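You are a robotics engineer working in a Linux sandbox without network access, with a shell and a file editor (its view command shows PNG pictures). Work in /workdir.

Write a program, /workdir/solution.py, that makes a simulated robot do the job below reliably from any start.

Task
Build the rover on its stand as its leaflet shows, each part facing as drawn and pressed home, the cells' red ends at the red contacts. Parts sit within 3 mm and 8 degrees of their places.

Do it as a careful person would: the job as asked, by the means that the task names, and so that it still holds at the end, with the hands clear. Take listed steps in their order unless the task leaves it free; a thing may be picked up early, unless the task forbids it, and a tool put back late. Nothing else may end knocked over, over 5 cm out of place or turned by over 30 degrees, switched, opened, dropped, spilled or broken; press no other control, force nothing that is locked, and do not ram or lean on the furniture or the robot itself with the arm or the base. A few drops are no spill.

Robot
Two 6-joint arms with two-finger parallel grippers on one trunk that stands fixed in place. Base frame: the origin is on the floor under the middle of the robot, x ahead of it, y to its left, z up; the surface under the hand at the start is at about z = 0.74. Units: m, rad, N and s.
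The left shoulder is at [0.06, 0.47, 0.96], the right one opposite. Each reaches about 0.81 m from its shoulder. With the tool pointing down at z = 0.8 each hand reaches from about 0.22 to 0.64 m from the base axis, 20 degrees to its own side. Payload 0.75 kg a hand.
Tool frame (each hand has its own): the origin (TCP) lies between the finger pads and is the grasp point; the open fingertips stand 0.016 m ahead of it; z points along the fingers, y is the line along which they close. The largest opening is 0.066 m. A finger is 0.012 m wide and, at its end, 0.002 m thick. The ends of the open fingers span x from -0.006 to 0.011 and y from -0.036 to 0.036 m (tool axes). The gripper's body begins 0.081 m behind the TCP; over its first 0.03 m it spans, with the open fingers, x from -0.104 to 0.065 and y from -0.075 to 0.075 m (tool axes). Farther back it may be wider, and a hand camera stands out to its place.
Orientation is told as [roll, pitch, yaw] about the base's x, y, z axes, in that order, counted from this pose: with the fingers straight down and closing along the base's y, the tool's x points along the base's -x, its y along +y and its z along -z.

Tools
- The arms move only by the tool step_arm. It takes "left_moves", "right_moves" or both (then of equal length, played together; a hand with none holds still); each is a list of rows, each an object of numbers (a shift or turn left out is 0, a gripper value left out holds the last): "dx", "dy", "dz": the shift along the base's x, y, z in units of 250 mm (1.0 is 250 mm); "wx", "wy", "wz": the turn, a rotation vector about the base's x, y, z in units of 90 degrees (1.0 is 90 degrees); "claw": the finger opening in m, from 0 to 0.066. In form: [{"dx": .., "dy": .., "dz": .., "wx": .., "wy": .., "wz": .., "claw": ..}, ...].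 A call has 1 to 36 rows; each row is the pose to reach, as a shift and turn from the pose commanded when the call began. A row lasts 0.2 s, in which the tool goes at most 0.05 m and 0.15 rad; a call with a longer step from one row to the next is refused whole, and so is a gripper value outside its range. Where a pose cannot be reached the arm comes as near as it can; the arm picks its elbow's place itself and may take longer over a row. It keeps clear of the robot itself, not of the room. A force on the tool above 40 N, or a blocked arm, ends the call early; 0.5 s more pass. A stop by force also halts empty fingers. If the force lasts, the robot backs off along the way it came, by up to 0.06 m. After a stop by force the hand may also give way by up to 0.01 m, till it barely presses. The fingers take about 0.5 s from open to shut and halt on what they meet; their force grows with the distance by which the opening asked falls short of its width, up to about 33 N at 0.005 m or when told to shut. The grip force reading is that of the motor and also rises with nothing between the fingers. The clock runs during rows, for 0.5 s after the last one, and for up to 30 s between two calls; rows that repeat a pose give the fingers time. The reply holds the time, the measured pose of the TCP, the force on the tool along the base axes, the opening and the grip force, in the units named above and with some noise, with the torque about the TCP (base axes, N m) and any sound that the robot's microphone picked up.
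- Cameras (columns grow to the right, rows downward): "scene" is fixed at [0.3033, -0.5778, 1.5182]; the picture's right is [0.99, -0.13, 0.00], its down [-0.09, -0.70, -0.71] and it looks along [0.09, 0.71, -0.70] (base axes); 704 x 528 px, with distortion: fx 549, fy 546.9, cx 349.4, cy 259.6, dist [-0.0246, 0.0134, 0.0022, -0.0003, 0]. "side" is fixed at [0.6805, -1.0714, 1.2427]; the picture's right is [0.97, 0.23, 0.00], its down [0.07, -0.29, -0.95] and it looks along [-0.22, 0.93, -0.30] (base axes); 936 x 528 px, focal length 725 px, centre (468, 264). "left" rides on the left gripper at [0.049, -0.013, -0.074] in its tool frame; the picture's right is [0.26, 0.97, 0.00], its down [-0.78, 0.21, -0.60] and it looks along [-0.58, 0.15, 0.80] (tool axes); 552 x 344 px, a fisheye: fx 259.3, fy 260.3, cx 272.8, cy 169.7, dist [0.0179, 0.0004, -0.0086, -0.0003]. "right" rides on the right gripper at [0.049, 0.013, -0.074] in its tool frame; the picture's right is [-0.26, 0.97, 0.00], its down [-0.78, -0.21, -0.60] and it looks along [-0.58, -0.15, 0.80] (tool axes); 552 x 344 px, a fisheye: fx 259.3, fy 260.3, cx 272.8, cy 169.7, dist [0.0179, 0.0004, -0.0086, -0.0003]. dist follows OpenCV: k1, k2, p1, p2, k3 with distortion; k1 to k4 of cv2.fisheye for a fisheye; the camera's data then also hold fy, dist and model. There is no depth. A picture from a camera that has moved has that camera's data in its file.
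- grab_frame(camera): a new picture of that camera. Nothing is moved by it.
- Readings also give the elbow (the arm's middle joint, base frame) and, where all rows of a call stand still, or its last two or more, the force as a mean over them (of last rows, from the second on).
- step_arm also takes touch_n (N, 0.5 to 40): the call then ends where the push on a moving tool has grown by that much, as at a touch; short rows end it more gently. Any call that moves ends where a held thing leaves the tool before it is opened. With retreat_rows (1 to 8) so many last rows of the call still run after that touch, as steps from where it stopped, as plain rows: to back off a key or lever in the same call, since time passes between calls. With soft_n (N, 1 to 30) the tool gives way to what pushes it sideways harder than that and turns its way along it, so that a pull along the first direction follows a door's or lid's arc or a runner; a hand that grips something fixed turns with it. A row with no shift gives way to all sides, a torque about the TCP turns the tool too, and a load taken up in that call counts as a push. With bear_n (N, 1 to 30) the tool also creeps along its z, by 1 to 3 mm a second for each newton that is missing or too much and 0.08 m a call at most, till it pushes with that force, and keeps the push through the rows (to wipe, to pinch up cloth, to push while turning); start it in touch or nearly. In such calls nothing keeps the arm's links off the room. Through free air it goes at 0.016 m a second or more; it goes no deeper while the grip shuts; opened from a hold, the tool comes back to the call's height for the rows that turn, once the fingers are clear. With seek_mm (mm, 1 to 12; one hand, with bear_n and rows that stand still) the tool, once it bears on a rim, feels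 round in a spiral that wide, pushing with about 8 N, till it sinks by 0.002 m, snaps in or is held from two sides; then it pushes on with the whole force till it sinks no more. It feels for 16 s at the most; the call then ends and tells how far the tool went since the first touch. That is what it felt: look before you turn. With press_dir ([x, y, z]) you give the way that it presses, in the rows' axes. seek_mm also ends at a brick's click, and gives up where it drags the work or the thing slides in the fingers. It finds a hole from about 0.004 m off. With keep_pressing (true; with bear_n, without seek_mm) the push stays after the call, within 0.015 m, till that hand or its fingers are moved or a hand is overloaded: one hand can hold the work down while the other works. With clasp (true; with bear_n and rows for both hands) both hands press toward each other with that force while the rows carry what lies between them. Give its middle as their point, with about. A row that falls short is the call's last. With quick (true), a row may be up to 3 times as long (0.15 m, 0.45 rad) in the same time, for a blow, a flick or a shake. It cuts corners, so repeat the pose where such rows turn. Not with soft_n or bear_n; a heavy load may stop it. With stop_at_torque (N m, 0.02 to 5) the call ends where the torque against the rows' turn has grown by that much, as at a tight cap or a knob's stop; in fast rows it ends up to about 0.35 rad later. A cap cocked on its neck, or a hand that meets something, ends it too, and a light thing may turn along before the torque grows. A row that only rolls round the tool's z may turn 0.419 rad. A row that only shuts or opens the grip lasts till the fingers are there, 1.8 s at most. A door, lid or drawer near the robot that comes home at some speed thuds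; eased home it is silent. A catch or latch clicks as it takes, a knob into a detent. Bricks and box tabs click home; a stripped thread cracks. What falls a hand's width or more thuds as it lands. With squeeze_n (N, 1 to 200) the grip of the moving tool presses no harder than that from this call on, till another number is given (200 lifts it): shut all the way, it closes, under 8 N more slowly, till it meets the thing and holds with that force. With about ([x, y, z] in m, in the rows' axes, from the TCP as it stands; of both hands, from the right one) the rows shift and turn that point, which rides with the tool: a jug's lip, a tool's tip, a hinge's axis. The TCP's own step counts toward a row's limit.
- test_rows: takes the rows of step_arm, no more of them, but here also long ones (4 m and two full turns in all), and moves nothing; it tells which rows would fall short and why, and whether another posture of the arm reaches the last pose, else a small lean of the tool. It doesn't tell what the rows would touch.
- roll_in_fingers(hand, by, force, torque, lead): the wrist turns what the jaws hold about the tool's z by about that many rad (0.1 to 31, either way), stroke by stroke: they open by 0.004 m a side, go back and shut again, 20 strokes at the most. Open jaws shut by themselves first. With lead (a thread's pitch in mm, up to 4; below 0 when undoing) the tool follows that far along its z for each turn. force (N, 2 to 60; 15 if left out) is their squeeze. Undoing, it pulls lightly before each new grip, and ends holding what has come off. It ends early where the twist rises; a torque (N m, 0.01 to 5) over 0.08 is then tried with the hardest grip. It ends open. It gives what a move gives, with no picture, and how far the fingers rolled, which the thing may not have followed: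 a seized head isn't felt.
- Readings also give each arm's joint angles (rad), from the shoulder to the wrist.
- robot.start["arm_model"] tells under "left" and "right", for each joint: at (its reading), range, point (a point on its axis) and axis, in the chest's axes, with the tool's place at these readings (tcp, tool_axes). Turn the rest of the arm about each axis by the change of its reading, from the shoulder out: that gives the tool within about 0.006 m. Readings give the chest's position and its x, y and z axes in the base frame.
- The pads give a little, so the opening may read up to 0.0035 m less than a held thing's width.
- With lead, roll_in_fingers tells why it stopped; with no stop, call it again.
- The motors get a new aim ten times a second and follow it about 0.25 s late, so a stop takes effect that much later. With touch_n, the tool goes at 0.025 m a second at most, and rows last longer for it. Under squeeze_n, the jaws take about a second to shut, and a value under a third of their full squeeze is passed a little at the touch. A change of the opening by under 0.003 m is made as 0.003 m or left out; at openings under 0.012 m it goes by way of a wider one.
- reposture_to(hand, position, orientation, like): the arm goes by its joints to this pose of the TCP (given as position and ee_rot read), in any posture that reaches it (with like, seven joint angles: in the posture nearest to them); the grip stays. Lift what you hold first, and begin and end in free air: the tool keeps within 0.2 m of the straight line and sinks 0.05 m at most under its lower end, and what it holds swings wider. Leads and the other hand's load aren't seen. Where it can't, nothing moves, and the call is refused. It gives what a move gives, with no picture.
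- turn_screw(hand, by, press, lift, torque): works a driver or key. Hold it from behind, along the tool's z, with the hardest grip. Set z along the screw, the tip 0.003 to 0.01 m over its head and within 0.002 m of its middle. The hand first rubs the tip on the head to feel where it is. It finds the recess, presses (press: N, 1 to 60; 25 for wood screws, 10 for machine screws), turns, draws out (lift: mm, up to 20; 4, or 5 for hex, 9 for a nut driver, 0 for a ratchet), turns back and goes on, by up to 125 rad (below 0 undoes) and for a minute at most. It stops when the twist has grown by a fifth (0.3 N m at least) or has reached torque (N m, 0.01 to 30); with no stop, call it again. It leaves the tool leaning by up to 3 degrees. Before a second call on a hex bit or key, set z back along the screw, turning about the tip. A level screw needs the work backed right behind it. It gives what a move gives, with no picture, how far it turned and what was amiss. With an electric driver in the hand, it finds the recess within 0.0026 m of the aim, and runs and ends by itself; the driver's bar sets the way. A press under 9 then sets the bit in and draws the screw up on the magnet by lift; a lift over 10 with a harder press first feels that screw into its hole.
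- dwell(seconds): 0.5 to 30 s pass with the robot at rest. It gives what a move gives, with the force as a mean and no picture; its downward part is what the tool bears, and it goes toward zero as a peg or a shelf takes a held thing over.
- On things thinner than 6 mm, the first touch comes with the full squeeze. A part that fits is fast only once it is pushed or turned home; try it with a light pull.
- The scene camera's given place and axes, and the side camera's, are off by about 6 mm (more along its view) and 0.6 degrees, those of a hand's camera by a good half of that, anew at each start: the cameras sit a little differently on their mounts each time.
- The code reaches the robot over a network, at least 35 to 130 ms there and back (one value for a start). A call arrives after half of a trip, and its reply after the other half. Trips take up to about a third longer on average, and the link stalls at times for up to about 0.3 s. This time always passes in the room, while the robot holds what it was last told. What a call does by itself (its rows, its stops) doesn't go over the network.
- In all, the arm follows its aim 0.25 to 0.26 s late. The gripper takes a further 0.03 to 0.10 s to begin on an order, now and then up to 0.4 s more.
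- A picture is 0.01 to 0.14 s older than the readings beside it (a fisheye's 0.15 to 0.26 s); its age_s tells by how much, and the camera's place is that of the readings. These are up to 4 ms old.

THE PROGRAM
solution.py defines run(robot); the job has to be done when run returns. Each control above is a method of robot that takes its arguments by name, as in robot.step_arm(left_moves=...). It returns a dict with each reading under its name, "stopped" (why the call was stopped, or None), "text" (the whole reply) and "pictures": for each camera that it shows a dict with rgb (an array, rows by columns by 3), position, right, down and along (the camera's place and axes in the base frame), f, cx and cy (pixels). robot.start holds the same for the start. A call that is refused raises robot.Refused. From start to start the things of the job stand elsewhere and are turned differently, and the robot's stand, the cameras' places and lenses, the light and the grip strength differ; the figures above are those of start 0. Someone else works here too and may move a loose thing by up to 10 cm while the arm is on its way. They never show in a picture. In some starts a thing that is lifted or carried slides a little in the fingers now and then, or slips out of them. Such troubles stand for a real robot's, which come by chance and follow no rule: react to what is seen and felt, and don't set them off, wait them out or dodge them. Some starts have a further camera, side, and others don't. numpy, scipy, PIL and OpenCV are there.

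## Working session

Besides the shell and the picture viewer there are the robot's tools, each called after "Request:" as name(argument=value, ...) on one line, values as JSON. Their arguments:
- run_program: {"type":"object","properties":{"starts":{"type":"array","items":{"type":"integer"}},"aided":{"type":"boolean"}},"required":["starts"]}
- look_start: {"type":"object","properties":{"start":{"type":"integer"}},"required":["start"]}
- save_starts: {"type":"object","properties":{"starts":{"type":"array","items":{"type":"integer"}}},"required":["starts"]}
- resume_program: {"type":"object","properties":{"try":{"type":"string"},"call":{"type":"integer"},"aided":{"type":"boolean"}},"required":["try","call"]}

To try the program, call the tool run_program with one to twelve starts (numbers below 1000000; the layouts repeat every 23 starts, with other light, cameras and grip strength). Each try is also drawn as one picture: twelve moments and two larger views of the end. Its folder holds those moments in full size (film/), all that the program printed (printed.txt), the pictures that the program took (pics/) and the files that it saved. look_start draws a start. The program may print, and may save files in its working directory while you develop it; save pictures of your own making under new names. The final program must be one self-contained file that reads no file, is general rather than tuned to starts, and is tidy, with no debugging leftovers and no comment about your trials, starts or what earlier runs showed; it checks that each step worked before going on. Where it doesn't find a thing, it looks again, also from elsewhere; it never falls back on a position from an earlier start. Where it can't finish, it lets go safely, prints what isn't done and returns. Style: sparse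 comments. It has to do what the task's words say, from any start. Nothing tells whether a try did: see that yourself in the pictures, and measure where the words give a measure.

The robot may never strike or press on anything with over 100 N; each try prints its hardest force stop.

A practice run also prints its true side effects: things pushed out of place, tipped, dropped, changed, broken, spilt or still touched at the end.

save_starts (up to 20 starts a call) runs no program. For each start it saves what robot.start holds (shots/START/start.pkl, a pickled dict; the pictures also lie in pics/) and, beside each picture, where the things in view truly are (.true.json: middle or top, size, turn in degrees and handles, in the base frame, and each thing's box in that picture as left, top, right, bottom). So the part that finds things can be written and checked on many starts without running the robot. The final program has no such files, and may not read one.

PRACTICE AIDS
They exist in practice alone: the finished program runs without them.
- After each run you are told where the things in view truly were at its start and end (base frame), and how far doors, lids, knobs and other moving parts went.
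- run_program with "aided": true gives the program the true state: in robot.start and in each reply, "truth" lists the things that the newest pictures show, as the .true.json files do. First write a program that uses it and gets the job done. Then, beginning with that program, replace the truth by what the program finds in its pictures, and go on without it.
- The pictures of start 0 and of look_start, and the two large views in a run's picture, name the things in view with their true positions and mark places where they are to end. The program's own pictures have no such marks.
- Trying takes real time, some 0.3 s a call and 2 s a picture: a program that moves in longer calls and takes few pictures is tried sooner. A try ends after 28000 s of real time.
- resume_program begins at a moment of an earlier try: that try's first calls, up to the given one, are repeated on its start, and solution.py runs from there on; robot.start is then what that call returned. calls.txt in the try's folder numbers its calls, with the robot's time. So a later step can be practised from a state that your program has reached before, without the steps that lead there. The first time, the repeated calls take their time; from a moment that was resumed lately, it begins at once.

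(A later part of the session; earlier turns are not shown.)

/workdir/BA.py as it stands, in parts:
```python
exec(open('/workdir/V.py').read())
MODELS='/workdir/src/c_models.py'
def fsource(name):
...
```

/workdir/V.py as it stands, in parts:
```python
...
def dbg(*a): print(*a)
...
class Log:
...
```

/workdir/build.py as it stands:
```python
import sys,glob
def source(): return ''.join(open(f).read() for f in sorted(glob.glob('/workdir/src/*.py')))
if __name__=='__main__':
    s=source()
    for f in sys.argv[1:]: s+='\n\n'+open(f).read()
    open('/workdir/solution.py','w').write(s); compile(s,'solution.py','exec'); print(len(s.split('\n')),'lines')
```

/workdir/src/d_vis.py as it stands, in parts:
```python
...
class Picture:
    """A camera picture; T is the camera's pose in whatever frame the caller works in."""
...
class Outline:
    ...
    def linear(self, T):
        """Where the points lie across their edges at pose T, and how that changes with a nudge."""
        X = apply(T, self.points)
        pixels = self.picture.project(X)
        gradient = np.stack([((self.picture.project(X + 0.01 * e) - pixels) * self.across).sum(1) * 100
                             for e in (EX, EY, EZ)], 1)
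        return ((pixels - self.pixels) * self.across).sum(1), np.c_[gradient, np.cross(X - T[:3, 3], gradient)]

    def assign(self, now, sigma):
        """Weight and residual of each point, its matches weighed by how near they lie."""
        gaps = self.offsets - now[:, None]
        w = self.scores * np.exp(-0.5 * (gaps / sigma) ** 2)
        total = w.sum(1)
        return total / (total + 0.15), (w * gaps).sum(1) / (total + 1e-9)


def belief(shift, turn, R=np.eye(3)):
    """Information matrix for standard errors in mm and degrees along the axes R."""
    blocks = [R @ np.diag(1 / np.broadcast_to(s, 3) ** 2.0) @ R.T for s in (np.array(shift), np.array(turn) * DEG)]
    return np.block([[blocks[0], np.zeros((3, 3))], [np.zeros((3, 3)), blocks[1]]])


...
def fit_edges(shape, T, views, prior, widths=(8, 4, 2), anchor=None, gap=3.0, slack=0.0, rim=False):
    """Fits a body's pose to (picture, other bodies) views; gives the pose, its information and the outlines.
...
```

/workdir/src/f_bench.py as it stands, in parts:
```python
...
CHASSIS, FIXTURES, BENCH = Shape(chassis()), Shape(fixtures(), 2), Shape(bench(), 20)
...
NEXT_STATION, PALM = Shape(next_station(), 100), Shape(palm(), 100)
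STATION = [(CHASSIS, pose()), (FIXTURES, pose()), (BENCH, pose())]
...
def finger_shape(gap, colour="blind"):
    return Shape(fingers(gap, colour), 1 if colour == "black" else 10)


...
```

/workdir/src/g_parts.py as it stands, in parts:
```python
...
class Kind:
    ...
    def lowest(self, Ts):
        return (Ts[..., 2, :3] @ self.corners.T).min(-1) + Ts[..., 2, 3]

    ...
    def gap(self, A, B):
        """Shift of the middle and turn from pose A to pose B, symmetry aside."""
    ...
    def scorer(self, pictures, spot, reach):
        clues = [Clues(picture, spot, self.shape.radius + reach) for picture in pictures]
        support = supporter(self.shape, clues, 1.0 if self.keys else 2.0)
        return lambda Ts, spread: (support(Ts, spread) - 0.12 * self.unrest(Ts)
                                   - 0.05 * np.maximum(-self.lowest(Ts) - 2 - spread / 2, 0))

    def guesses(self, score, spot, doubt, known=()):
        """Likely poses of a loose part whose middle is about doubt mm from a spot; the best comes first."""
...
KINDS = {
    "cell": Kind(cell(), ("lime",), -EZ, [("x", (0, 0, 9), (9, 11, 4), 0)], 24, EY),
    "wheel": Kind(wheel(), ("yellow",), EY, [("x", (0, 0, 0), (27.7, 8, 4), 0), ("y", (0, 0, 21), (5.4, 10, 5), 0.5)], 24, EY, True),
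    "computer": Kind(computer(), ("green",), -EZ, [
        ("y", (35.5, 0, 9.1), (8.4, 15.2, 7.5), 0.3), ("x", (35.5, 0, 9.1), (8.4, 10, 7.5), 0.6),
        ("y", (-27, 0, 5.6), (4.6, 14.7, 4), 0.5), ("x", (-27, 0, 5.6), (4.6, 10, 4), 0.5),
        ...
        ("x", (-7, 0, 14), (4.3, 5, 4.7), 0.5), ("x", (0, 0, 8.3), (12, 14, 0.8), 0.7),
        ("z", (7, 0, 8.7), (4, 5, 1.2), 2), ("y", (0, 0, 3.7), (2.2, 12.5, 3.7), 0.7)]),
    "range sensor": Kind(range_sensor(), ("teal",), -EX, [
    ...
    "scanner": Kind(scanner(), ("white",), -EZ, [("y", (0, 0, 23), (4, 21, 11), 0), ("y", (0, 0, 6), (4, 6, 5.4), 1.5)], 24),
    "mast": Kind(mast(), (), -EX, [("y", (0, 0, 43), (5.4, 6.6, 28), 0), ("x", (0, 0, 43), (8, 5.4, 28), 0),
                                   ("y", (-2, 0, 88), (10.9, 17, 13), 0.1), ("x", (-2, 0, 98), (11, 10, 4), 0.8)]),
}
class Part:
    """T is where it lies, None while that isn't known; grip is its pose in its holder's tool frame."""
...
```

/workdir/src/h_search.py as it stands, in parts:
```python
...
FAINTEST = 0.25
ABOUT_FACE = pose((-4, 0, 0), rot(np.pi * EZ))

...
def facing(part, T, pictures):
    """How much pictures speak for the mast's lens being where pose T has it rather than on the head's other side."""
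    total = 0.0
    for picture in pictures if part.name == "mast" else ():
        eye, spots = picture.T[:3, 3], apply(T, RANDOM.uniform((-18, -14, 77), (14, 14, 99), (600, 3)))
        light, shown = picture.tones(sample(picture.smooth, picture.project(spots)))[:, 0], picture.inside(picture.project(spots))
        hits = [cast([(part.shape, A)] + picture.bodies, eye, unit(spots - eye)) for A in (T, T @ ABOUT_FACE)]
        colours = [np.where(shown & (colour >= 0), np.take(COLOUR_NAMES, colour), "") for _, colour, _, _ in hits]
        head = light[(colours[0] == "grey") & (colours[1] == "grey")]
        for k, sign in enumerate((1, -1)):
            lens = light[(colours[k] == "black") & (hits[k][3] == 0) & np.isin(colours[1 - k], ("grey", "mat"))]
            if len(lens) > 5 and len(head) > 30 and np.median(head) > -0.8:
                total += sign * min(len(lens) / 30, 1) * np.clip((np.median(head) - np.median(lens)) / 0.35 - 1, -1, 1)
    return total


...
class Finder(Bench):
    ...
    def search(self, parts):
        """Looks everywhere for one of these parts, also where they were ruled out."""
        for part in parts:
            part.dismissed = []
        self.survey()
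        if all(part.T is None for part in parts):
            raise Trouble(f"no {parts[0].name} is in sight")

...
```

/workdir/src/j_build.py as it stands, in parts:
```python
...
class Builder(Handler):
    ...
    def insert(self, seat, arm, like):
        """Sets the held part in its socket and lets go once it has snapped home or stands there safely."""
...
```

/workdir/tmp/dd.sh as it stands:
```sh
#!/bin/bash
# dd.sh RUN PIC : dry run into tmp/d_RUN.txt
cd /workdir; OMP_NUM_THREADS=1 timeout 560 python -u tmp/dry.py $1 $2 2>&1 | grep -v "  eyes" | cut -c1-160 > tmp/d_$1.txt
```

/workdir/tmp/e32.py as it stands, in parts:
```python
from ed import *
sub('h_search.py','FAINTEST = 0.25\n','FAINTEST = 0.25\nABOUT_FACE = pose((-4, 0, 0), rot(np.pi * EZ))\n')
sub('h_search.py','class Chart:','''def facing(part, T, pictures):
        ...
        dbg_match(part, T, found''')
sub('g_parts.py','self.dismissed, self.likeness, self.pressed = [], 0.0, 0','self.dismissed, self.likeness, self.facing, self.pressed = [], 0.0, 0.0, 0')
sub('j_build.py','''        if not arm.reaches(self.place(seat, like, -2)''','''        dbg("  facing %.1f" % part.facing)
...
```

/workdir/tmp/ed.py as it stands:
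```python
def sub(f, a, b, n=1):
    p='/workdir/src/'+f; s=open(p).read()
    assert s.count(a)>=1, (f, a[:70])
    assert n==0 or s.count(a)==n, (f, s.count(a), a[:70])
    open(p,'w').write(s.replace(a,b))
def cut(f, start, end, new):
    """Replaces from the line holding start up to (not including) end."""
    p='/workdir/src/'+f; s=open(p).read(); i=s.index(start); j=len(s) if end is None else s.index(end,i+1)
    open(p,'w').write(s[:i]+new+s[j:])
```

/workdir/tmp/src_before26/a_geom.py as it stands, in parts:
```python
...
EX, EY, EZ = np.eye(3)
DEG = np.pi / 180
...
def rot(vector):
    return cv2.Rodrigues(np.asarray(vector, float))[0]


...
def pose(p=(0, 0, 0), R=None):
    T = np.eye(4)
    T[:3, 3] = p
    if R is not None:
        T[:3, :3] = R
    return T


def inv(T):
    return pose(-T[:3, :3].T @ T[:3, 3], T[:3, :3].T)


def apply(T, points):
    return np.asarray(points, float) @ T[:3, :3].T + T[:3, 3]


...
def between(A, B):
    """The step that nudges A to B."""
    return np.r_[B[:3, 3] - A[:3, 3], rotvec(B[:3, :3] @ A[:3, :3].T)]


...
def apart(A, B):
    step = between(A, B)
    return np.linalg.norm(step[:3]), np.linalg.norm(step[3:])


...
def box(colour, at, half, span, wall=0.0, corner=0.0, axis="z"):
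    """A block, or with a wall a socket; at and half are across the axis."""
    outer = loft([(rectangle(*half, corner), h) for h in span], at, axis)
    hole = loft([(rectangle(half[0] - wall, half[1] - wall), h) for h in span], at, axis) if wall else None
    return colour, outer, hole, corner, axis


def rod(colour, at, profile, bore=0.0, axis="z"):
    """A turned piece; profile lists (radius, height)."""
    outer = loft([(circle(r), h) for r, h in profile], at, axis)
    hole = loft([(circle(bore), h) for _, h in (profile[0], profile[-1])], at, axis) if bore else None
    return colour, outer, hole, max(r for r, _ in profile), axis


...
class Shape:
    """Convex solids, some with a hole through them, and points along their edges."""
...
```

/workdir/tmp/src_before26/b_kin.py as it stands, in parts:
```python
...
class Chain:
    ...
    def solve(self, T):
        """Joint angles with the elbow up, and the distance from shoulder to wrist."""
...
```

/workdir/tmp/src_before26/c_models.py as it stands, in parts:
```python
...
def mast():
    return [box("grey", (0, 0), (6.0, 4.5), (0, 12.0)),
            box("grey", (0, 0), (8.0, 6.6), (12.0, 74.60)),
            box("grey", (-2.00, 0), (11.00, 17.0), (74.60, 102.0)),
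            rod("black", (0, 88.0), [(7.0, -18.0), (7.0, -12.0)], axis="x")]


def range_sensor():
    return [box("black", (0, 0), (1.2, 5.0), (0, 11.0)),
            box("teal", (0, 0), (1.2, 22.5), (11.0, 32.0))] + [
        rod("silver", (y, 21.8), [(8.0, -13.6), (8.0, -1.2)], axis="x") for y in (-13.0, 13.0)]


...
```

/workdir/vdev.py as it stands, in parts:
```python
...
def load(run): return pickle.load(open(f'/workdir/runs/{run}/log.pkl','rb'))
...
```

View /workdir/tmp/a.png

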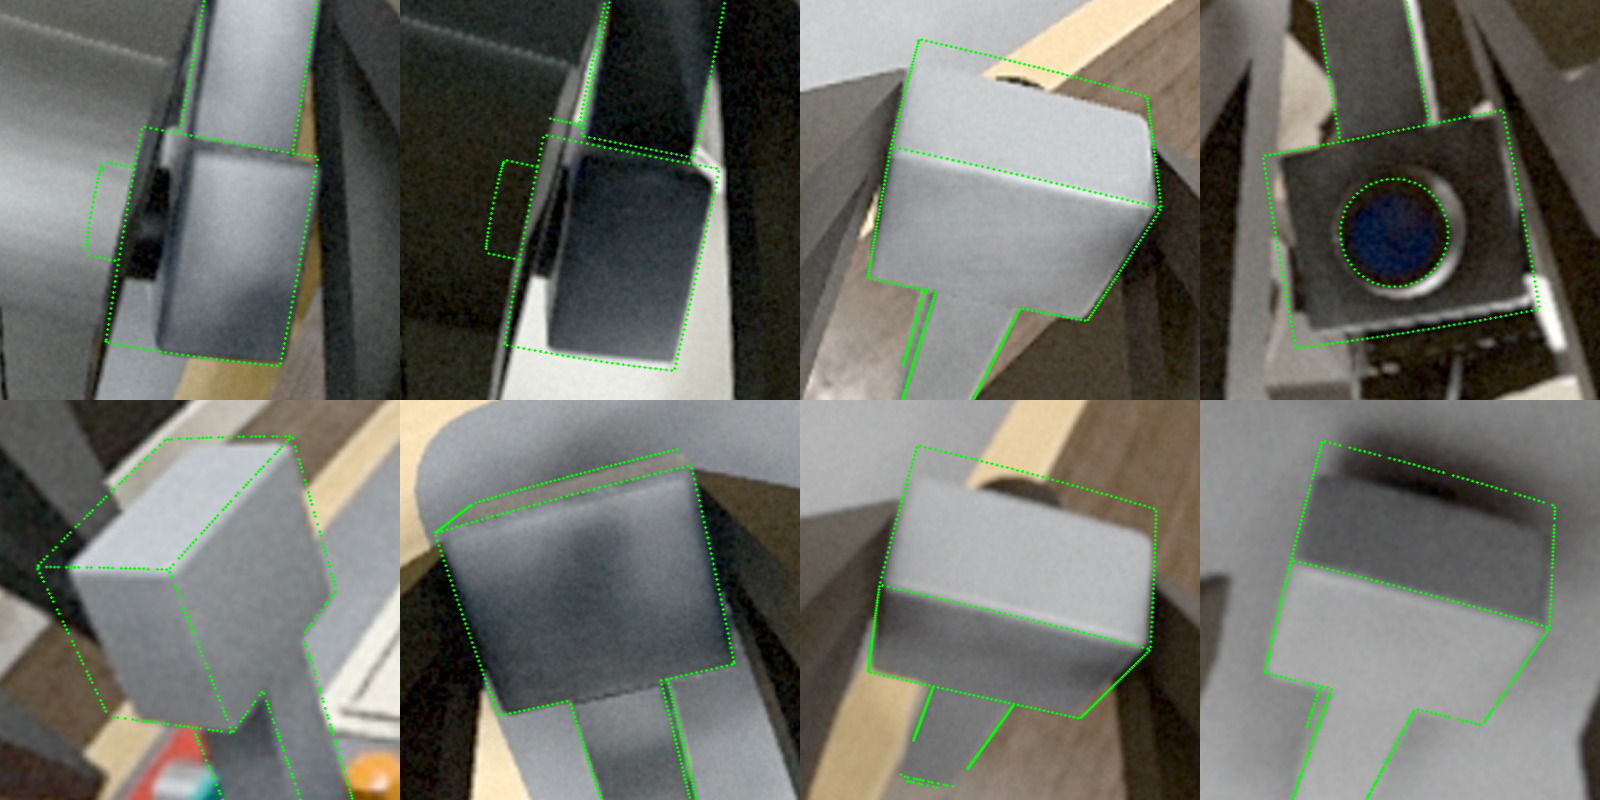

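```bash
cd /workdir; ls tmp/*.py | tr '\n' ' '; grep -l "share" tmp/*.py *.py 2>/dev/null; ls runs | tail -60 | tr '\n' ' '; grep -h "closed mast" runs/02*/dbg.txt | sed 's/.*gap/gap/' | awk '{print $4, $2}' | sort -n | awk '{a[$1]=a[$1]" "$2} END{for(k in a) print k, a[k]}'
```

```text
tmp/ba.py tmp/baw.py tmp/big.py tmp/blk.py tmp/c1.py tmp/c2.py tmp/c3.py tmp/c4.py tmp/c5.py tmp/c6.py tmp/c7.py tmp/c8.py tmp/c9.py tmp/cl.py tmp/crops.py tmp/d1.py tmp/dry.py tmp/e1.py tmp/e19.py tmp/e2.py tmp/e20.py tmp/e3.py tmp/e30.py tmp/e31.py tmp/e32.py tmp/e4.py tmp/ed.py tmp/es.py tmp/ev.py tmp/f.py tmp/f2.py tmp/f70.py tmp/f81.py tmp/fake.py tmp/flip.py tmp/g.py tmp/h.py tmp/h1.py tmp/k.py tmp/lens.py tmp/lens2.py tmp/m.py tmp/m1.py tmp/mm.py tmp/ms.py tmp/mv.py tmp/p1.py tmp/pe.py tmp/pk.py tmp/ps.py tmp/q.py tmp/q1.py tmp/q10.py tmp/q11.py tmp/q12.py tmp/q13.py tmp/q14.py tmp/q15.py tmp/q16.py tmp/q17.py tmp/q2.py tmp/q20.py tmp/q21.py tmp/q22.py tmp/q3.py tmp/q4.py tmp/q5.py tmp/q6.py tmp/q7.py tmp/q8.py tmp/q9.py tmp/s1.py tmp/s2.py tmp/s3.py tmp/s4.py tmp/s5.py tmp/sag.py tmp/sc.py tmp/sc2.py tmp/sheet.py tmp/sl.py tmp/t1.py tmp/t2.py tmp/t3.py tmp/t4.py tmp/t5.py tmp/t6.py tmp/t7.py tmp/top.py tmp/top2.py tmp/tr.py tmp/tz.py tmp/u1.py tmp/u2.py tmp/u3.py tmp/u4.py tmp/u5.py tmp/u6.py tmp/u7.py tmp/u8.py tmp/v1.py tmp/w1.py tmp/w2.py tmp/wh.py tmp/x_cling.py tmp/x_wheel.py tmp/z20.py tmp/e1.py
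tmp/e20.py
BA.py
solution.py
vdev.py
014_start20 014_start4 014_start6 014_start9 015_start20 016_start1 016_start10 016_start11 016_start12 016_start14 016_start17 016_start2 016_start22 016_start3 016_start5 016_start7 016_start9 017_start1 017_start11 017_start14 017_start17 017_start2 017_start22 017_start7 018_start1 018_start12 018_start13 018_start17 018_start2 018_start22 018_start3 018_start9 019_start15 019_start16 019_start18 019_start21 019_start25 019_start32 019_start35 019_start36 020_start25 021_start25 022_start46 022_start50 022_start52 022_start54 022_start56 022_start60 022_start65 022_start66 023_start65 024_start65 025_start70 025_start71 025_start72 025_start74 025_start78 025_start81 025_start82 025_start91 16.0  15.0
13.2  12.7 12.7 12.8 12.8 12.8 12.9 12.9 12.9 12.9 12.9 12.9 12.9 12.9 12.9 12.9 12.9 13.0 13.0 13.0
34.0  32.7 32.8 32.8 32.8 32.8 32.8 32.9 32.9 32.9 32.9 32.9 32.9 32.9 32.9 33.0 33.0 33.0 33.1 33.1 34.6
22.0  16.9 17.1 17.3
```

```bash
cd /workdir; grep -h " closed " runs/02*/dbg.txt runs/019*/dbg.txt | python -c "
import sys,re,collections,numpy as np
D=collections.defaultdict(list)
for l in sys.stdin:
    m=re.search(r'closed ([a-z ]+) \[.*gap ([\d.]+) of ([\d.]+)',l); D[m[1],float(m[3])].append(float(m[2]))
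for k,v in sorted(D.items()): print(k,len(v),np.percentile(np.array(v)-k[1],[10,50,90]).round(1))
"
cat > tmp/grab.py <<'E'
import sys; sys.path.insert(0,'/workdir')
from V import *
run=sys.argv[1]; L=Log(run); out=[]
for m in L.matches:
    if m['score']>.35:
        for j,cam in enumerate(m['cam']):
            i=m['pic']-(len(m['cam'])-1-j); e=L.pics[i]
            if e['cam']=='scene': continue
            k=e['cam']=='right'
            if apart(e['tool'][k]@e['mount'][k],cam)[0]>4: continue
            out.append(dict(name=m['name'],T=m['found'],cam=cam,grey=m['grey'][j],score=m['score'],data=e['data'],jpg=cv2.imencode('.jpg',cv2.imdecode(e['jpg'],1),[1,97])[1],gap=e['gap'],tool=[cam@inv(e['mount'][h]) if h==k else e['tool'][h] for h in (0,1)],parts=e['parts'],rover=e['rover'],run=run,i=i))
pickle.dump(out,open(f'/workdir/tmp/obs_{run}.pkl','wb')); print(run,len(out))
E
ls -d runs/022* runs/025* runs/019* | xargs -n1 basename | OMP_NUM_THREADS=1 xargs -P2 -n1 python tmp/grab.py 2>&1 | tr '\n' ' '; du -ch tmp/obs_* | tail -1
```

```text
('bumper', 12.0) 53 [-1.2 -1.  -0. ]
('cell', 18.0) 50 [-1.2 -1.1 -1.1]
('computer', 9.2) 20 [-0.8 -0.8 -0.6]
('computer', 16.8) 7 [-1.  -0.9 -0.9]
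('computer', 30.4) 5 [-1.1 -1.  -0.9]
('fuse', 5.0) 1 [-0.7 -0.7 -0.7]
('fuse', 19.0) 40 [-1.2 -1.2 -1. ]
('fuse', 20.0) 32 [-1.2 -1.1 -1. ]
('heat sink', 20.0) 25 [-1.3 -1.2 -1.1]
('lamp', 14.0) 55 [-1.8 -1.6 -1.5]
('mast', 13.2) 30 [-0.4 -0.3 -0.2]
('mast', 16.0) 4 [-1.2 -1.  -0.9]
('mast', 22.0) 3 [-5.1 -4.9 -4.7]
('mast', 34.0) 35 [-1.2 -1.1  0.1]
('motor board', 2.4) 11 [-2.1 -2.  -1.8]
('motor board', 8.6) 11 [-0.5 -0.4 -0.2]
('motor board', 24.0) 2 [-1.2 -1.2 -1.1]
('motor board', 38.6) 4 [-1.6 -0.5  0.4]
('motor board', 40.0) 27 [-1.6 -1.2 -1.1]
('range sensor', 10.0) 23 [-10.   -1.1  -1. ]
('range sensor', 14.8) 6 [-1.  -0.9 -0.8]
('range sensor', 45.0) 29 [-8.8 -1.2 -1.1]
('scanner', 42.0) 34 [-42.   -1.9  -1.7]
('wheel', 20.0) 18 [-0.9 -0.8 -0.6]
('wheel', 55.4) 113 [-2.4 -1.7 -0.7]
019_start15 172 019_start16 248 019_start18 179 019_start21 171 019_start32 201 019_start25 265 019_start35 192 019_start36 215 022_start46 159 022_start50 185 022_start52 156 022_start54 176 022_start56 179 022_start60 245 022_start65 223 022_start66 187 025_start70 200 025_start72 178 025_start71 230 025_start74 182 025_start78 189 025_start81 227 025_start82 223 025_start91 167 335M	total
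```

```bash
cd /workdir; cat > tmp/refit.py <<'E'
import sys; sys.path.insert(0,'/workdir')
from V import *
name=sys.argv[1]; N=int(sys.argv[2])
O=[o for f in sorted(glob.glob('tmp/obs_*.pkl')) for o in pickle.load(open(f,'rb')) if o['name']==name]
O=[O[i] for i in np.random.default_rng(0).permutation(len(O))[:N]]; print(name,len(O))
def pic(o):
    p=Picture(dict(o['data'],rgb=cv2.imdecode(o['jpg'],1))); p.T=o['cam']; p.grey=o['grey']
    B=[(CHASSIS,o['rover'])]+STATION[1:]+[x for g,t in zip(o['gap'],o['tool']) for x in ((finger_shape(round(g) or -2),t),(PALM,t))]
    B+=[(KINDS[n].shape,T) for n,T,h,g,s in o['parts'] if T is not None and not h and (n!=name or apart(T,o['T'])[0]>15 and n in('cell','wheel','lamp'))]
    p.bodies=B; return p
P=[pic(o) for o in O]; Ts=[o['T'] for o in O]
solids=globals()[name.replace(' ','_')]()
if len(sys.argv)>3: solids=eval(sys.argv[3])
B0=np.array([[s[1].min(0),s[1].max(0)] for s in solids]); B=B0.copy()
def build(B):
    out=[]
    for s,b0,b in zip(solids,B0,B):
        f=lambda v: None if v is None else b[0]+(v-b0[0])/(b0[1]-b0[0])*(b[1]-b[0])
        out.append((s[0],f(s[1]),f(s[2]),s[3],s[4]))
    return Shape(out,.7)
n=len(solids)*6
for it,w in enumerate((8,6,4,3,2,2)):
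    S=build(B); H=np.eye(n)/1.0**2; g=H@(B0-B).ravel(); W=[]
    for k,p in enumerate(P):
        Ts[k],_,(o,)=fit_edges(S,Ts[k],[(p,p.bodies)],belief(1.5,3),(w,),O[k]['T'],2)
        if len(o.points)<20: continue
        now,J=o.linear(Ts[k]); ww,r=o.assign(now,max(.3*w,.7)); W.append(o.assign(now,.7)[0].mean())
        own=S.owner[o.index]; t=(o.points-B[own,0])/(B[own,1]-B[own,0]); G=J[:,:3]@Ts[k][:3,:3]
        K=np.zeros((len(own),len(solids),2,3)); K[np.arange(len(own)),own,0]=G*(1-t); K[np.arange(len(own)),own,1]=G*t; K=K.reshape(len(own),-1)
        ww=ww/10; A=np.linalg.inv((J.T*ww)@J+belief(1.5,3)); C=(K.T*ww)@J
        H+=(K.T*ww)@K-C@A@C.T; g+=K.T@(ww*r)-C@A@(J.T@(ww*r)+belief(1.5,3)@between(Ts[k],O[k]['T']))
    B=B+np.linalg.solve(H,g).reshape(B.shape); print('w',w,'%.3f'%np.mean(W),flush=True)
sd=np.sqrt(np.diag(np.linalg.inv(H))).reshape(B.shape)
for s,b0,b,d in zip(solids,B0,B,sd): print('%-7s'%s[0],' | '.join('%6.1f %6.1f (%+.1f %+.1f)'%(b[0,a],b[1,a],*(b-b0)[:,a]) for a in range(3)))
E
OMP_NUM_THREADS=1 python tmp/refit.py mast 150 '[box("grey", (0, 0), (6.0, 4.5), (0, 12.0)), box("grey", (0, 0), (8.0, 7), (12.0, 74.60)),box("grey", (0, 0), (9.00, 17.0), (74.60, 102.0)),rod("black", (0, 88.0), [(7.0, -17.0), (7.0, -9.0)], axis="x")]' > tmp/o1.txt & OMP_NUM_THREADS=1 python tmp/refit.py "range sensor" 150 > tmp/o2.txt; wait; cat tmp/o1.txt tmp/o2.txt
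```

```text
mast 150
w 8 0.394
w 6 0.419
w 4 0.437
w 3 0.442
w 2 0.442
w 2 0.443
grey      -5.9    6.2 (+0.1 +0.2) |   -4.5    4.4 (-0.0 -0.1) |    0.4   11.7 (+0.4 -0.3)
grey      -7.5    7.6 (+0.5 -0.4) |   -6.8    6.6 (+0.2 -0.4) |   11.8   74.7 (-0.2 +0.1)
grey      -8.6    8.7 (+0.4 -0.3) |  -16.7   16.5 (+0.3 -0.5) |   74.3  101.3 (-0.3 -0.7)
black    -18.0   -9.0 (-1.0 +0.0) |   -7.4    7.6 (-0.4 +0.5) |   80.1   95.2 (-0.8 +0.1)
range sensor 150
w 8 0.562
w 6 0.560
w 4 0.573
w 3 0.573
w 2 0.571
w 2 0.573
black     -1.0    0.8 (+0.2 -0.4) |   -5.1    5.0 (-0.1 +0.0) |    0.3   11.1 (+0.3 +0.1)
teal      -1.5    1.4 (-0.3 +0.2) |  -22.3   22.3 (+0.2 -0.2) |   11.0   31.8 (+0.0 -0.2)
silver   -13.6   -1.5 (-0.0 -0.3) |  -20.9   -5.0 (+0.1 -0.0) |   14.0   29.9 (+0.2 +0.1)
silver   -13.6   -1.5 (+0.0 -0.3) |    5.0   20.9 (+0.1 -0.1) |   14.1   29.9 (+0.3 +0.1)
```

```bash
cd /workdir; printf '%s\n' fuse "motor board" computer lamp scanner bumper "heat sink" wheel cell | OMP_NUM_THREADS=1 xargs -P2 -I{} sh -c 'python tmp/refit.py "{}" 110 > "tmp/o_{}.txt" 2>&1'; for f in tmp/o_*.txt; do grep -v "^w [6432] " "$f" | head -12; tail -n +7 "$f" | head -1; done
```

```text
bumper 110
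w 8 0.605
black     -2.5    2.3 (+0.1 -0.3) |  -15.1   14.8 (-0.1 -0.2) |    0.3    7.8 (+0.3 -0.2)
red       -5.9    5.9 (+0.1 -0.1) |  -49.5   49.1 (+0.5 -0.9) |    7.9   20.1 (-0.1 +0.1)
w 2 0.625
cell 110
w 8 0.636
red       -9.0    9.1 (+0.1 -0.0) |  -32.0  -19.9 (+0.5 +0.1) |   -0.1   18.0 (+0.0 -0.1)
lime      -9.1    9.2 (-0.1 +0.1) |  -20.0   32.1 (-0.0 -0.4) |   -0.0   18.1 (+0.0 +0.0)
w 2 0.604
computer 110
w 8 0.471
green    -43.7   43.8 (+0.3 -0.2) |  -27.8   27.8 (+0.2 -0.2) |    0.1    1.6 (+0.1 +0.0)
black     -6.3   18.1 (-0.1 -0.1) |  -12.2   12.2 (+0.0 -0.0) |    1.7    6.0 (+0.1 -0.2)
black     -1.6   13.6 (-0.1 +0.1) |   -7.5    7.6 (-0.0 +0.1) |    2.2    2.2 (+0.6 -0.2)
black    -31.5  -22.3 (+0.1 +0.1) |  -14.7   14.8 (-0.0 +0.1) |    1.7    9.7 (+0.1 +0.1)
silver    26.9   43.8 (-0.2 -0.1) |  -15.1   -0.8 (+0.1 +0.0) |    2.0   16.4 (+0.4 -0.2)
silver    27.0   43.7 (-0.1 -0.2) |    0.8   15.2 (+0.0 +0.0) |    2.1   16.5 (+0.5 -0.1)
silver   -41.1  -34.5 (+0.2 +0.3) |  -25.2  -18.6 (+0.1 +0.2) |    1.8    1.9 (+0.2 +0.2)
silver   -41.0  -34.6 (+0.2 +0.2) |   18.5   25.1 (-0.2 -0.1) |    1.7    1.7 (+0.1 +0.0)
silver    34.5   41.1 (-0.3 -0.1) |  -25.1  -18.5 (+0.1 +0.2) |    1.8    1.8 (+0.2 +0.1)
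silver    34.6   41.1 (-0.2 -0.1) |   18.7   25.1 (-0.1 -0.1) |    1.7    1.8 (+0.1 +0.1)
w 2 0.498
fuse 110
w 8 0.494
silver    -0.3    0.6 (+0.5 -0.2) |   -7.4    7.3 (-0.1 -0.0) |    0.4    6.8 (+0.4 -0.2)
pink      -2.4    2.5 (+0.1 -0.0) |   -9.4    9.3 (+0.1 -0.2) |    7.0   19.7 (-0.0 -0.3)
w 2 0.513
heat sink 110
w 8 0.403
copper   -10.1   10.0 (-0.1 -0.0) |  -10.0    9.9 (-0.0 -0.1) |    0.5    4.8 (+0.5 -0.2)
copper   -10.1   -7.4 (-0.1 +0.0) |  -10.1   -7.4 (-0.1 -0.0) |    4.9   15.9 (-0.1 -0.1)
copper   -10.0   -7.4 (-0.0 -0.0) |   -4.2   -1.6 (+0.0 -0.0) |    5.1   16.0 (+0.1 -0.0)
copper   -10.0   -7.4 (+0.0 -0.0) |    1.6    4.2 (+0.0 -0.0) |    5.0   15.9 (+0.0 -0.1)
copper   -10.0   -7.4 (-0.0 +0.0) |    7.4   10.1 (+0.0 +0.1) |    5.0   15.9 (+0.0 -0.1)
copper    -4.2   -1.6 (-0.0 +0.0) |  -10.0   -7.5 (-0.0 -0.1) |    4.9   15.9 (-0.1 -0.1)
copper    -4.2   -1.6 (+0.0 -0.0) |   -4.2   -1.7 (+0.0 -0.1) |    5.1   15.9 (+0.1 -0.1)
copper    -4.2   -1.6 (+0.0 -0.0) |    1.6    4.2 (+0.0 -0.0) |    5.1   15.9 (+0.1 -0.1)
copper    -4.2   -1.6 (-0.0 -0.0) |    7.4   10.0 (+0.0 -0.0) |    5.1   15.9 (+0.1 -0.1)
copper     1.6    4.2 (-0.0 -0.0) |  -10.0   -7.5 (-0.0 -0.1) |    5.1   16.0 (+0.1 -0.0)
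w 2 0.406
lamp 110
w 8 0.608
silver    -2.9    3.2 (+0.7 -0.3) |   -3.1    3.1 (+0.4 -0.4) |    1.0    8.1 (+1.0 +0.1)
orange    -6.9    6.9 (+0.1 -0.1) |   -7.0    6.9 (+0.1 -0.1) |    8.0   23.9 (+0.0 -0.1)
w 2 0.634
motor board 110
w 8 0.468
black     -2.0    2.3 (+0.2 +0.1) |  -12.5   12.6 (-0.0 +0.1) |    0.2    7.6 (+0.2 +0.1)
red      -11.8   11.9 (+0.2 -0.1) |  -19.9   19.9 (+0.1 -0.1) |    7.3    9.1 (-0.2 -0.0)
black      2.4    9.3 (-0.1 -0.2) |   -5.5    5.5 (-0.0 +0.0) |    9.2    9.7 (+0.1 -0.2)
blue     -11.4   -2.6 (-0.1 +0.1) |  -18.8   -1.1 (+0.2 -0.1) |    9.3   18.8 (+0.2 +0.1)
silver     3.4   10.4 (-0.1 -0.0) |  -17.4  -10.5 (+0.1 +0.1) |    9.1   18.8 (+0.0 -0.2)
blue     -11.3   -2.6 (-0.0 +0.1) |    1.2   18.8 (+0.2 -0.2) |    9.2   18.8 (+0.1 +0.1)
silver     3.4   10.4 (-0.2 -0.0) |   10.4   17.5 (-0.1 +0.1) |    9.1   18.8 (+0.0 -0.2)
w 2 0.486
scanner 110
w 8 0.528
black     -5.7    5.9 (+0.4 -0.1) |   -5.9    5.6 (+0.2 -0.4) |    0.7   12.0 (+0.7 +0.0)
white    -20.9   20.9 (+0.1 -0.2) |  -20.9   20.9 (+0.1 -0.2) |   11.8   22.0 (-0.2 +0.2)
black    -19.5   19.4 (-0.1 +0.0) |  -19.4   19.5 (-0.0 +0.1) |   22.0   28.8 (+0.2 +0.0)
white    -21.0   20.9 (+0.1 -0.1) |  -20.9   20.9 (+0.2 -0.1) |   28.7   35.9 (-0.1 -0.1)
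w 2 0.547
wheel 110
w 8 0.455
black    -27.7   27.8 (+0.1 -0.0) |   -9.6    9.7 (+0.1 -0.0) |  -27.7   27.7 (+0.1 -0.1)
yellow   -21.1   21.1 (+0.1 -0.1) |   -9.0    9.0 (-0.1 +0.1) |  -21.0   21.1 (+0.1 -0.1)
yellow    -6.1    6.1 (-0.1 +0.2) |  -10.0   10.0 (-0.0 +0.0) |   -6.2    6.3 (-0.2 +0.3)
w 2 0.462
```

```bash
cd /workdir/tmp; python - <<'E'
from ed import *
cut('c_models.py','            box("grey", (0, 0), (8.0, 6.6)','\n\ndef range_sensor','''            box("grey", (0, 0), (7.8, 6.9), (12.0, 74.5)),
            box("grey", (0, 0), (8.9, 16.9), (74.5, 101.8)),
            rod("black", (0, 87.8), [(7.5, -18.0), (7.5, -8.9)], axis="x")]
''')
sub('g_parts.py','''[("y", (0, 0, 43), (5.4, 6.6, 28), 0), ("x", (0, 0, 43), (8, 5.4, 28), 0),
                                   ("y", (-2, 0, 88), (10.9, 17, 13), 0.1), ("x", (-2, 0, 98), (11, 10, 4), 0.8)]''','''[("y", (0, 0, 43), (5.4, 7, 28), 0), ("x", (0, 0, 43), (8, 5.4, 28), 0),
                                   ("y", (0, 0, 88), (9, 17, 13), 0.1), ("x", (0, 0, 98), (9, 13, 4), 0.8)]''')
sub('h_search.py','ABOUT_FACE = pose((-4, 0, 0), rot(np.pi * EZ))','ABOUT_FACE = pose(R=rot(np.pi * EZ))')
sub('h_search.py','(-18, -14, 77), (14, 14, 99)','(-18, -14, 77), (18, 14, 99)')
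sub('g_parts.py','("z", (7, 0, 8.7), (4, 5, 1.2), 2)','("z", (7, 0, 8.5), (4, 5, 1.0), 2)')
E
cd ..; cat tmp/lens2.py; cat tmp/flip.py; grep -h "facing" runs/022*/dbg.txt runs/025*/dbg.txt | awk '{$1=$2=$3=""; print}' | tr '\n' ';'
```

```text
import sys; sys.path.insert(0,'/workdir')
from V import *
for run in sys.argv[1:]:
    L=Log(run); txt=open(f'/workdir/runs/{run}/dbg.txt').read(); out=[]
    for m in re.finditer(r'p(\d+) pick mast',txt):
        i=int(m.group(1)); ex=[int(x) for x in re.findall(r'p(\d+) examine mast',txt) if i-2<int(x)<=i]
        first=min(ex)-1; views=[L.pic(j,('mast',)) for j in range(first,i+1)]
        M=[x for x in L.matches if x['pic']==i+1 and x['name']=='mast']
        if not M: continue
        part=Part('mast'); T=M[0]['prior']; f=facing(part,T,views)
        A,s=Finder.match(part,T@ABOUT_FACE,views,3,4); g=part.facing; part.facing=0
        B,s2=Finder.match(part,A@ABOUT_FACE,views,3,4)
        out.append('%.1f/%.1f/%.1f(%.0f)'%(f,g,part.facing,apart(B,T)[0]))
    print(run,' '.join(out))
import sys; sys.path.insert(0,'/workdir')
from V import *
for run in sys.argv[1:]:
    L=Log(run); part=Part('mast'); out=[]
    txt=open(f'/workdir/runs/{run}/dbg.txt').read()
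    for l in txt.split('\n'):
        m=re.search(r'p(\d+) (watch|grip) mast',l)
        if m:
            i=int(m.group(1)); M=[x for x in L.matches if x['pic']==i and x['name']=='mast'][-1]; n=len(M['cam'])
            P=[]
            for j,T,g in zip(range(i-n+1,i+1),M['cam'],M['grey']):
                p=L.pic(j,('mast',)); p.grey=g; P.append(p.posed(T,p.bodies))
            a=Finder.match(part,M['found'],P,2,3)[1]; F=M['found']@pose(R=rot(np.pi*EZ)); b=Finder.match(part,F,P,2,3)[1]
            out.append('%s%.2f/%.2f'%(m.group(2)[0],a,b))
    print(run,' '.join(out))
    print('   ',[re.sub(r'np.float64|\(|\)','',l)[l.index('examine')+13:][:24] for l in txt.split('\n') if 'examine mast' in l])
   facing 2.0;   facing 3.0;   facing 2.9;   facing 2.6;   facing 2.0;   facing 5.9;   facing 2.0;   facing 2.0;   facing 8.6;   facing 11.4;   facing 2.0;   facing 2.0;   facing 1.9;   facing 1.9;   facing 4.9;   facing 1.9;   facing 6.0;   facing 2.0;   facing 1.9;   facing -1.0;   facing -1.2;   facing 1.6;   facing 2.0;   facing 3.0;   facing 2.0;   facing 3.0;   facing 2.0;   facing 2.0;   facing 6.0;   facing 3.0;   facing 3.0;   facing 2.0;   facing 5.3;   facing 1.9;   facing 2.0;   facing 1.8;   facing 7.8;   facing 2.0;   facing 2.0;   facing 4.9;
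```

```bash
cd /workdir; cat > tmp/mx.py <<'E'
import sys; sys.path.insert(0,'/workdir')
from V import *
for run in sys.argv[1:]:
    L=Log(run); txt=open(f'/workdir/runs/{run}/dbg.txt').read(); out=[]
    for m in re.finditer(r'p(\d+) pick mast',txt):
        i=int(m.group(1)); ex=[int(x) for x in re.findall(r'p(\d+) examine mast',txt) if i-2<int(x)<=i]
        if not ex: continue
        first=min(ex)-1; views=[L.pic(j,('mast',)) for j in range(first,i+1)]
        M=[x for x in L.matches if x['pic']==i+1 and x['name']=='mast']
        if not M: continue
        part=Part('mast'); T0=M[0]['prior']; spot=apply(T0,part.shape.middle); K=part.kind
        Ts,sc=K.guesses(K.scorer(views,spot,20),spot,6,[T0]); rival=[s for T,s in zip(Ts,sc) if K.gap(Ts[0],T)[1]>25*DEG]
        T=fit_edges(part.shape,Ts[0],[(p,p.bodies) for p in views],belief(4,6),(6,4,2),gap=2,slack=.8)[0]
        out.append('%.2f/%.2f turn %.0f f %.1f up %.2f low %.1f'%(sc[0],max(rival,default=0),K.gap(T,T0)[1]/DEG,facing(part,T,views),T[2,0],K.lowest(T)))
    print(run,' | '.join(out),flush=True); del L
E
OMP_NUM_THREADS=1 python tmp/mx.py 025_start78 025_start70 025_start71 025_start72 025_start74 025_start81 025_start82 025_start91 > tmp/o1.txt & OMP_NUM_THREADS=1 python tmp/mx.py $(ls -d runs/022* | xargs -n1 basename) > tmp/o2.txt; wait; cat tmp/o1.txt tmp/o2.txt
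```

```text
025_start78 1.00/0.77 turn 0 f 2.0 up 0.99 low -0.1 | 0.94/0.62 turn 0 f 1.8 up 0.99 low 0.4 | 0.93/0.92 turn 178 f -0.4 up 0.00 low 0.5 | 0.77/0.65 turn 180 f -0.5 up -0.01 low -0.2 | 0.81/0.44 turn 1 f 1.6 up 0.77 low 0.7 | 0.71/0.50 turn 6 f 3.0 up 0.74 low -1.3 | 0.74/0.39 turn 1 f 3.0 up 0.80 low 0.0 | 0.91/0.46 turn 3 f 2.0 up 0.78 low 0.5 | 0.65/0.43 turn 2 f 3.7 up 0.80 low -0.0 | 0.82/0.62 turn 4 f 2.0 up 0.78 low -0.4 | 0.92/0.48 turn 4 f 2.0 up 0.77 low 0.7
025_start70 1.04/0.85 turn 1 f 2.9 up 0.99 low -0.3 | 0.81/0.48 turn 0 f 2.8 up 0.79 low 0.3
025_start71 0.99/0.94 turn 1 f 2.0 up 1.00 low -0.9 | 1.09/0.49 turn 2 f 2.0 up -1.00 low -0.9
025_start72 0.93/0.64 turn 5 f 1.8 up 0.99 low 0.9
025_start74 0.94/0.65 turn 1 f 1.9 up 0.99 low 0.8
025_start81 0.95/0.67 turn 1 f 3.0 up 0.99 low -0.3 | 0.84/0.68 turn 1 f 3.0 up 0.99 low 0.7 | 0.83/0.68 turn 0 f 2.0 up 0.99 low -0.6
025_start82 0.97/0.80 turn 1 f 1.8 up 0.99 low -0.0
025_start91 1.18/0.83 turn 1 f 2.0 up 0.99 low -0.2 | 1.00/0.81 turn 1 f 2.0 up 0.99 low -0.4
022_start46 1.04/0.77 turn 1 f 2.0 up 1.00 low -0.1
022_start50 1.13/0.92 turn 0 f 1.9 up 0.99 low 0.4 | 0.89/0.62 turn 1 f 2.0 up 0.99 low 0.6
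022_start52 1.20/1.03 turn 1 f 1.8 up 0.99 low -0.2 | 0.80/0.58 turn 1 f 2.0 up 0.99 low -0.3
022_start54 0.71/0.51 turn 1 f 2.0 up 0.99 low -1.8 | 0.87/0.56 turn 2 f 2.0 up 0.99 low -1.1
022_start56 0.87/0.71 turn 2 f 2.0 up 0.99 low -0.1
022_start60 0.64/0.40 turn 1 f 4.0 up 0.81 low -0.2 | 0.81/0.54 turn 6 f 2.9 up 0.76 low -1.9 | 0.89/0.70 turn 1 f 1.8 up 0.75 low -1.1 | 0.91/0.59 turn 4 f 2.2 up 0.78 low -0.7 | 0.65/0.44 turn 2 f 3.9 up 0.80 low 0.2
022_start65 0.70/0.36 turn 1 f 3.5 up 0.81 low -0.3
022_start66 0.94/0.67 turn 0 f 2.9 up 0.99 low -0.1
```

```bash
cd /workdir; python build.py t_dev.py; rm -rf tmp/src_026; cp -r src tmp/src_026; tmp/dd.sh 025_start78 19 & tmp/dd.sh 025_start81 19; wait; grep -h "!!\|GAVE\|cpu\|Error\|rake\|NO ROUTE" tmp/d_025_start78.txt tmp/d_025_start81.txt
```

```text
2878 lines
  79 rake fuse [ 268.5 -228.8    2.5] [(None, 25.0), ('bumper', 4.9), ('mast', 7.6)]
 581 rake range sensor [153.   39.9   7.6] [(None, 25.0), ('mast', 20.2)]
 645 rake range sensor [178.9 136.5   7.6] [(None, 25.0), ('mast', 0.0)]
cpu 61.11766743659973 t 1049.3999999999999
  78 !! the fuse can't be reached
  78 !! the fuse can't be reached
  78 !! the fuse can't be reached
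 486 rake range sensor [ 137.6 -153.3    8.4] [(None, 25.0), ('mast', 11.2)]
 543 !! the range sensor can't be reached
 543 !! the range sensor can't be reached
 543 !! the range sensor can't be reached
 543 rake range sensor [ 171.3 -278.8    8.4] [(None, 25.0), ('mast', 4.4)]
cpu 50.335230350494385 t 966.6000000000003
```

```bash
cd /workdir; grep -h "range sensor\|stroke\|mast" tmp/d_025_start81.txt | head -40; echo; grep -h "range sensor\|stroke" runs/025_start81/dbg.txt | cut -c1-170 | grep -v "examine\|grip\|watch\|identify"; echo;  grep -h "range sensor\|stroke" runs/025_start78/dbg.txt | cut -c1-170 | grep -v "examine\|grip\|watch\|identify"; echo; grep -h "range sensor\|stroke\|mast" tmp/d_025_start78.txt | head -40
```

```text
 486 rake range sensor [ 137.6 -153.3    8.4] [(None, 25.0), ('mast', 11.2)]
 489 pick mast right cost 11.1 (0, 0) 14.0 [-0.9  0.  -0.5] [ 0.  0. 43.] sunk -0.8 
 504 next mast right [('stroke', 10.6), ('hand_over', 22.9), ('set_down', 15.5)]
 519 stroke mast right [  33.6 -125.6    0. ] height 0.0
 543 !! the range sensor can't be reached
 543 !! the range sensor can't be reached
 543 !! the range sensor can't be reached
 543 rake range sensor [ 171.3 -278.8    8.4] [(None, 25.0), ('mast', 4.4)]
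 543 pick mast right cost 4.4 (0, 0) 34.0 [-1.   0.  -0.3] [ 0.  0. 93.] sunk -1.4 
 559 next mast right [('stroke', 4.0)]
 569 stroke mast right [-25.9 -96.6   0. ] height -4.0
 594 pick range sensor right cost 19.3 (15, 0) 45.0 [-0.9  0.   0.5] [ 0.   0.  21.5] sunk 0.0 
 612 next range sensor right [('finish', inf), ('hand_over', 18.3), ('set_down', 18.9)]
 644 next range sensor left [('finish', 9.1)]
 667 unsnapped range sensor [-0.   0.   0.4 -0.   0.   0. ]
 706 pressed home range sensor True 0.4
 710 pick mast right cost 7.4 (0, 0) 34.0 [-1.   0.   0.3] [ 0.  0. 93.] sunk -1.4 
 722 next mast right [('finish', inf), ('hand_over', 8.6)]
 750 next mast left [('finish', 0.9)]

1240 c803 p191 lies range sensor 277.4 135.3 0
1240 c803 p191 rake range sensor [ 135.6 -151.6   10. ] [(None, 25.0), ('mast', 11.0)]
1274 c823 p196 next mast right [('stroke', 10.6), ('hand_over', 20.9), ('set_down', 15.7)]
1295 c835 p197 stroke mast right [  33.6 -125.6    0. ] height 6.1
1318 c844 p199 rake range sensor [ 185.9 -250.6    7.8] [(None, 25.0), ('mast', 0.0)]
1318 c844 p199 next mast right [('stroke', inf), ('set_down', 16.6)]
1378 c878 p205 next mast right [('stroke', 10.6), ('set_down', 16.3)]
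1398 c888 p206 stroke mast right [-34.6  20.    0. ] height -0.9
1448 c913 p211 lies range sensor 341.4 138.0 0
1448 c913 p211 pick range sensor right cost 15.2 (0, 0) 10.0 [-0.9  0.   0.5] [2.1 0.  4.2] sunk -0.1 
1466 c928 p212 closed range sensor [ 5.  -1.1] gap 9.1 of 10.0 32.7
1467 c930 p213 next range sensor right [('finish', inf), ('hand_over', 14.6)]
1490 c945 p215 closed range sensor [ 6.3 -0. ] gap 43.7 of 45.0 32.5
1497 c950 p216 next range sensor left [('finish', 7.9)]
1508 c956 p219 peck range sensor 0
1545 c988 p223 after range sensor True 1 0.82 [ 0.1  0.1 -0.1] 0.9 w [6.6] rss 476

 246 c153 p43 next bumper right [('stroke', 4.1)]
 262 c163 p44 stroke bumper right [-91.9 -91.9   0. ] height 1.4
 363 c212 p60 next bumper right [('stroke', 3.7)]
 378 c222 p61 stroke bumper right [-70.7 -70.7   0. ] height 1.0
1270 c778 p210 lies range sensor 253.6 133.4 0
1270 c778 p210 rake range sensor [151.7  40.2   7.4] [(None, 25.0), ('mast', 19.5)]
1310 c799 p214 next mast right [('stroke', inf), ('set_down', 19.6)]
1354 c828 p219 next mast left [('stroke', 10.6), ('hand_over', 25.9), ('set_down', 18.1)]
1371 c839 p220 stroke mast left [ 33.6 125.6   0. ] height 4.4
1402 c851 p223 !! the range sensor isn't where it was seen
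1457 c872 p232 lies range sensor 321.7 129.6 0
1457 c872 p232 rake range sensor [184.9 156.7   7.4] [(None, 25.0), ('mast', 8.0)]
1511 c906 p239 next mast left [('stroke', 7.0)]
1531 c917 p240 stroke mast left [  0. 130.   0.] height -0.6
1556 c928 p243 !! the range sensor isn't where it was seen
1599 c950 p250 lies range sensor 396.0 144.5 0
1599 c950 p250 pick range sensor left cost 8.2 (0, 0) 10.0 [-0.9  0.   0.5] [2.1 0.  4.2] sunk 0.6 
1618 c966 p251 closed range sensor [ 1.9 -0.4] gap 8.9 of 10.0 33.2
1619 c968 p252 next range sensor left [('finish', inf), ('hand_over', 7.6)]
1643 c982 p254 closed range sensor [0.4 0.2] gap 43.9 of 45.0 32.6
1651 c987 p255 next range sensor right [('finish', 0.3)]
1665 c994 p258 peck range sensor 0
1704 c1028 p262 after range sensor True 1 0.80 [ 0.3  0.3 -0.2] 1.1 w [4.6] rss 716

  79 rake fuse [ 268.5 -228.8    2.5] [(None, 25.0), ('bumper', 4.9), ('mast', 7.6)]
 102 next bumper right [('stroke', 4.3)]
 115 stroke bumper right [-91.9 -91.9   0. ] height -3.9
 581 rake range sensor [153.   39.9   7.6] [(None, 25.0), ('mast', 20.2)]
 584 pick mast right cost 20.2 (0, -12) 14.0 [-1.   0.  -0.3] [ 0.   0.  30.5] sunk -1.8 
 600 next mast right [('stroke', inf), ('hand_over', 19.5), ('set_down', 22.6)]
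 626 next mast left [('stroke', 11.3), ('hand_over', 24.8)]
 635 stroke mast left [25.9 96.6  0. ] height -4.0
 645 rake range sensor [178.9 136.5   7.6] [(None, 25.0), ('mast', 0.0)]
 645 next mast left [('stroke', 5.9)]
 654 stroke mast left [-125.6  -33.6    0. ] height -4.0
 679 pick range sensor left cost 12.0 (0, 0) 45.0 [-0.9  0.  -0.5] [ 3.1  0.  15.8] sunk 0.0 
 696 next range sensor left [('finish', inf), ('hand_over', 11.3)]
 725 next range sensor right [('finish', 1.2)]
 765 pick mast left cost 2.5 (0, 0) 14.0 [ 0.7  0.  -0.7] [-1.7  0.  44.7] sunk -1.1 
 779 next mast left [('finish', 1.6)]
```

```bash
cd /workdir; grep -h -A1 "pick range sensor" runs/019*/dbg.txt runs/02*/dbg.txt | grep -v "^--" | cut -c1-150 | sed 's/^ *[0-9]* c[0-9]* p[0-9]* //; s/range sensor//' | paste - - | grep -v "(0, 0)" | cut -c1-190
```

```text
pick  left cost 14.6 (0, -12) 45.0 [-0.9  0.  -0.5] [ 2.1  0.  15.2] sunk 0.4 	closed  [0.  0.2] gap 42.7 of 45.0 32.9
pick  left cost 22.4 (24, 18) 45.0 [-1.   0.  -0.3] [ 3.5  0.  22.4] sunk 1.2 	closed  [ 1.3 -1.3] gap 0.0 of 45.0 25.4
pick  right cost 18.9 (24, 0) 10.0 [-0.7  0.   0.7] [1.7 0.  3.7] sunk 0.2 	closed  [-3.3  0. ] gap 0.0 of 10.0 26.1
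pick  right cost 26.4 (-24, -18) 45.0 [-0.9  0.  -0.5] [ 3.1  0.  23.3] sunk 0.9 	closed  [-1.9 -0.7] gap 10.0 of 45.0 33.0
pick  right cost 11.4 (0, -12) 10.0 [-1.  0.  0.] [3.6 0.  5.4] sunk 1.7 	closed  [-2.9 -1. ] gap 0.0 of 10.0 22.7
pick  right cost 11.2 (0, 12) 10.0 [-1.   0.   0.3] [3.5 0.  4.5] sunk 0.5 	closed  [1.9 2.5] gap 9.0 of 10.0 33.3
pick  right cost 15.4 (24, -18) 10.0 [-0.9  0.   0.5] [2.1 0.  4.2] sunk 1.1 	closed  [-1.  -0.8] gap 0.0 of 10.0 25.8
pick  right cost 15.9 (24, -18) 10.0 [-1.   0.   0.3] [2.3 0.  4.8] sunk -0.5 	closed  [-0.3  1.4] gap 0.0 of 10.0 25.7
pick  right cost 11.8 (24, 0) 10.0 [-0.7  0.   0.7] [1.7 0.  3.7] sunk 0.1 	closed  [-1.6 -0.2] gap 0.0 of 10.0 26.1
pick  right cost 11.3 (0, -12) 10.0 [-1.  0.  0.] [3.6 0.  5.4] sunk 1.0 	!! the fingers can't get round the 
pick  right cost 11.4 (0, 12) 10.0 [-1.   0.   0.3] [3.5 0.  4.5] sunk 0.8 	closed  [1.2 1.4] gap 9.0 of 10.0 28.8
```

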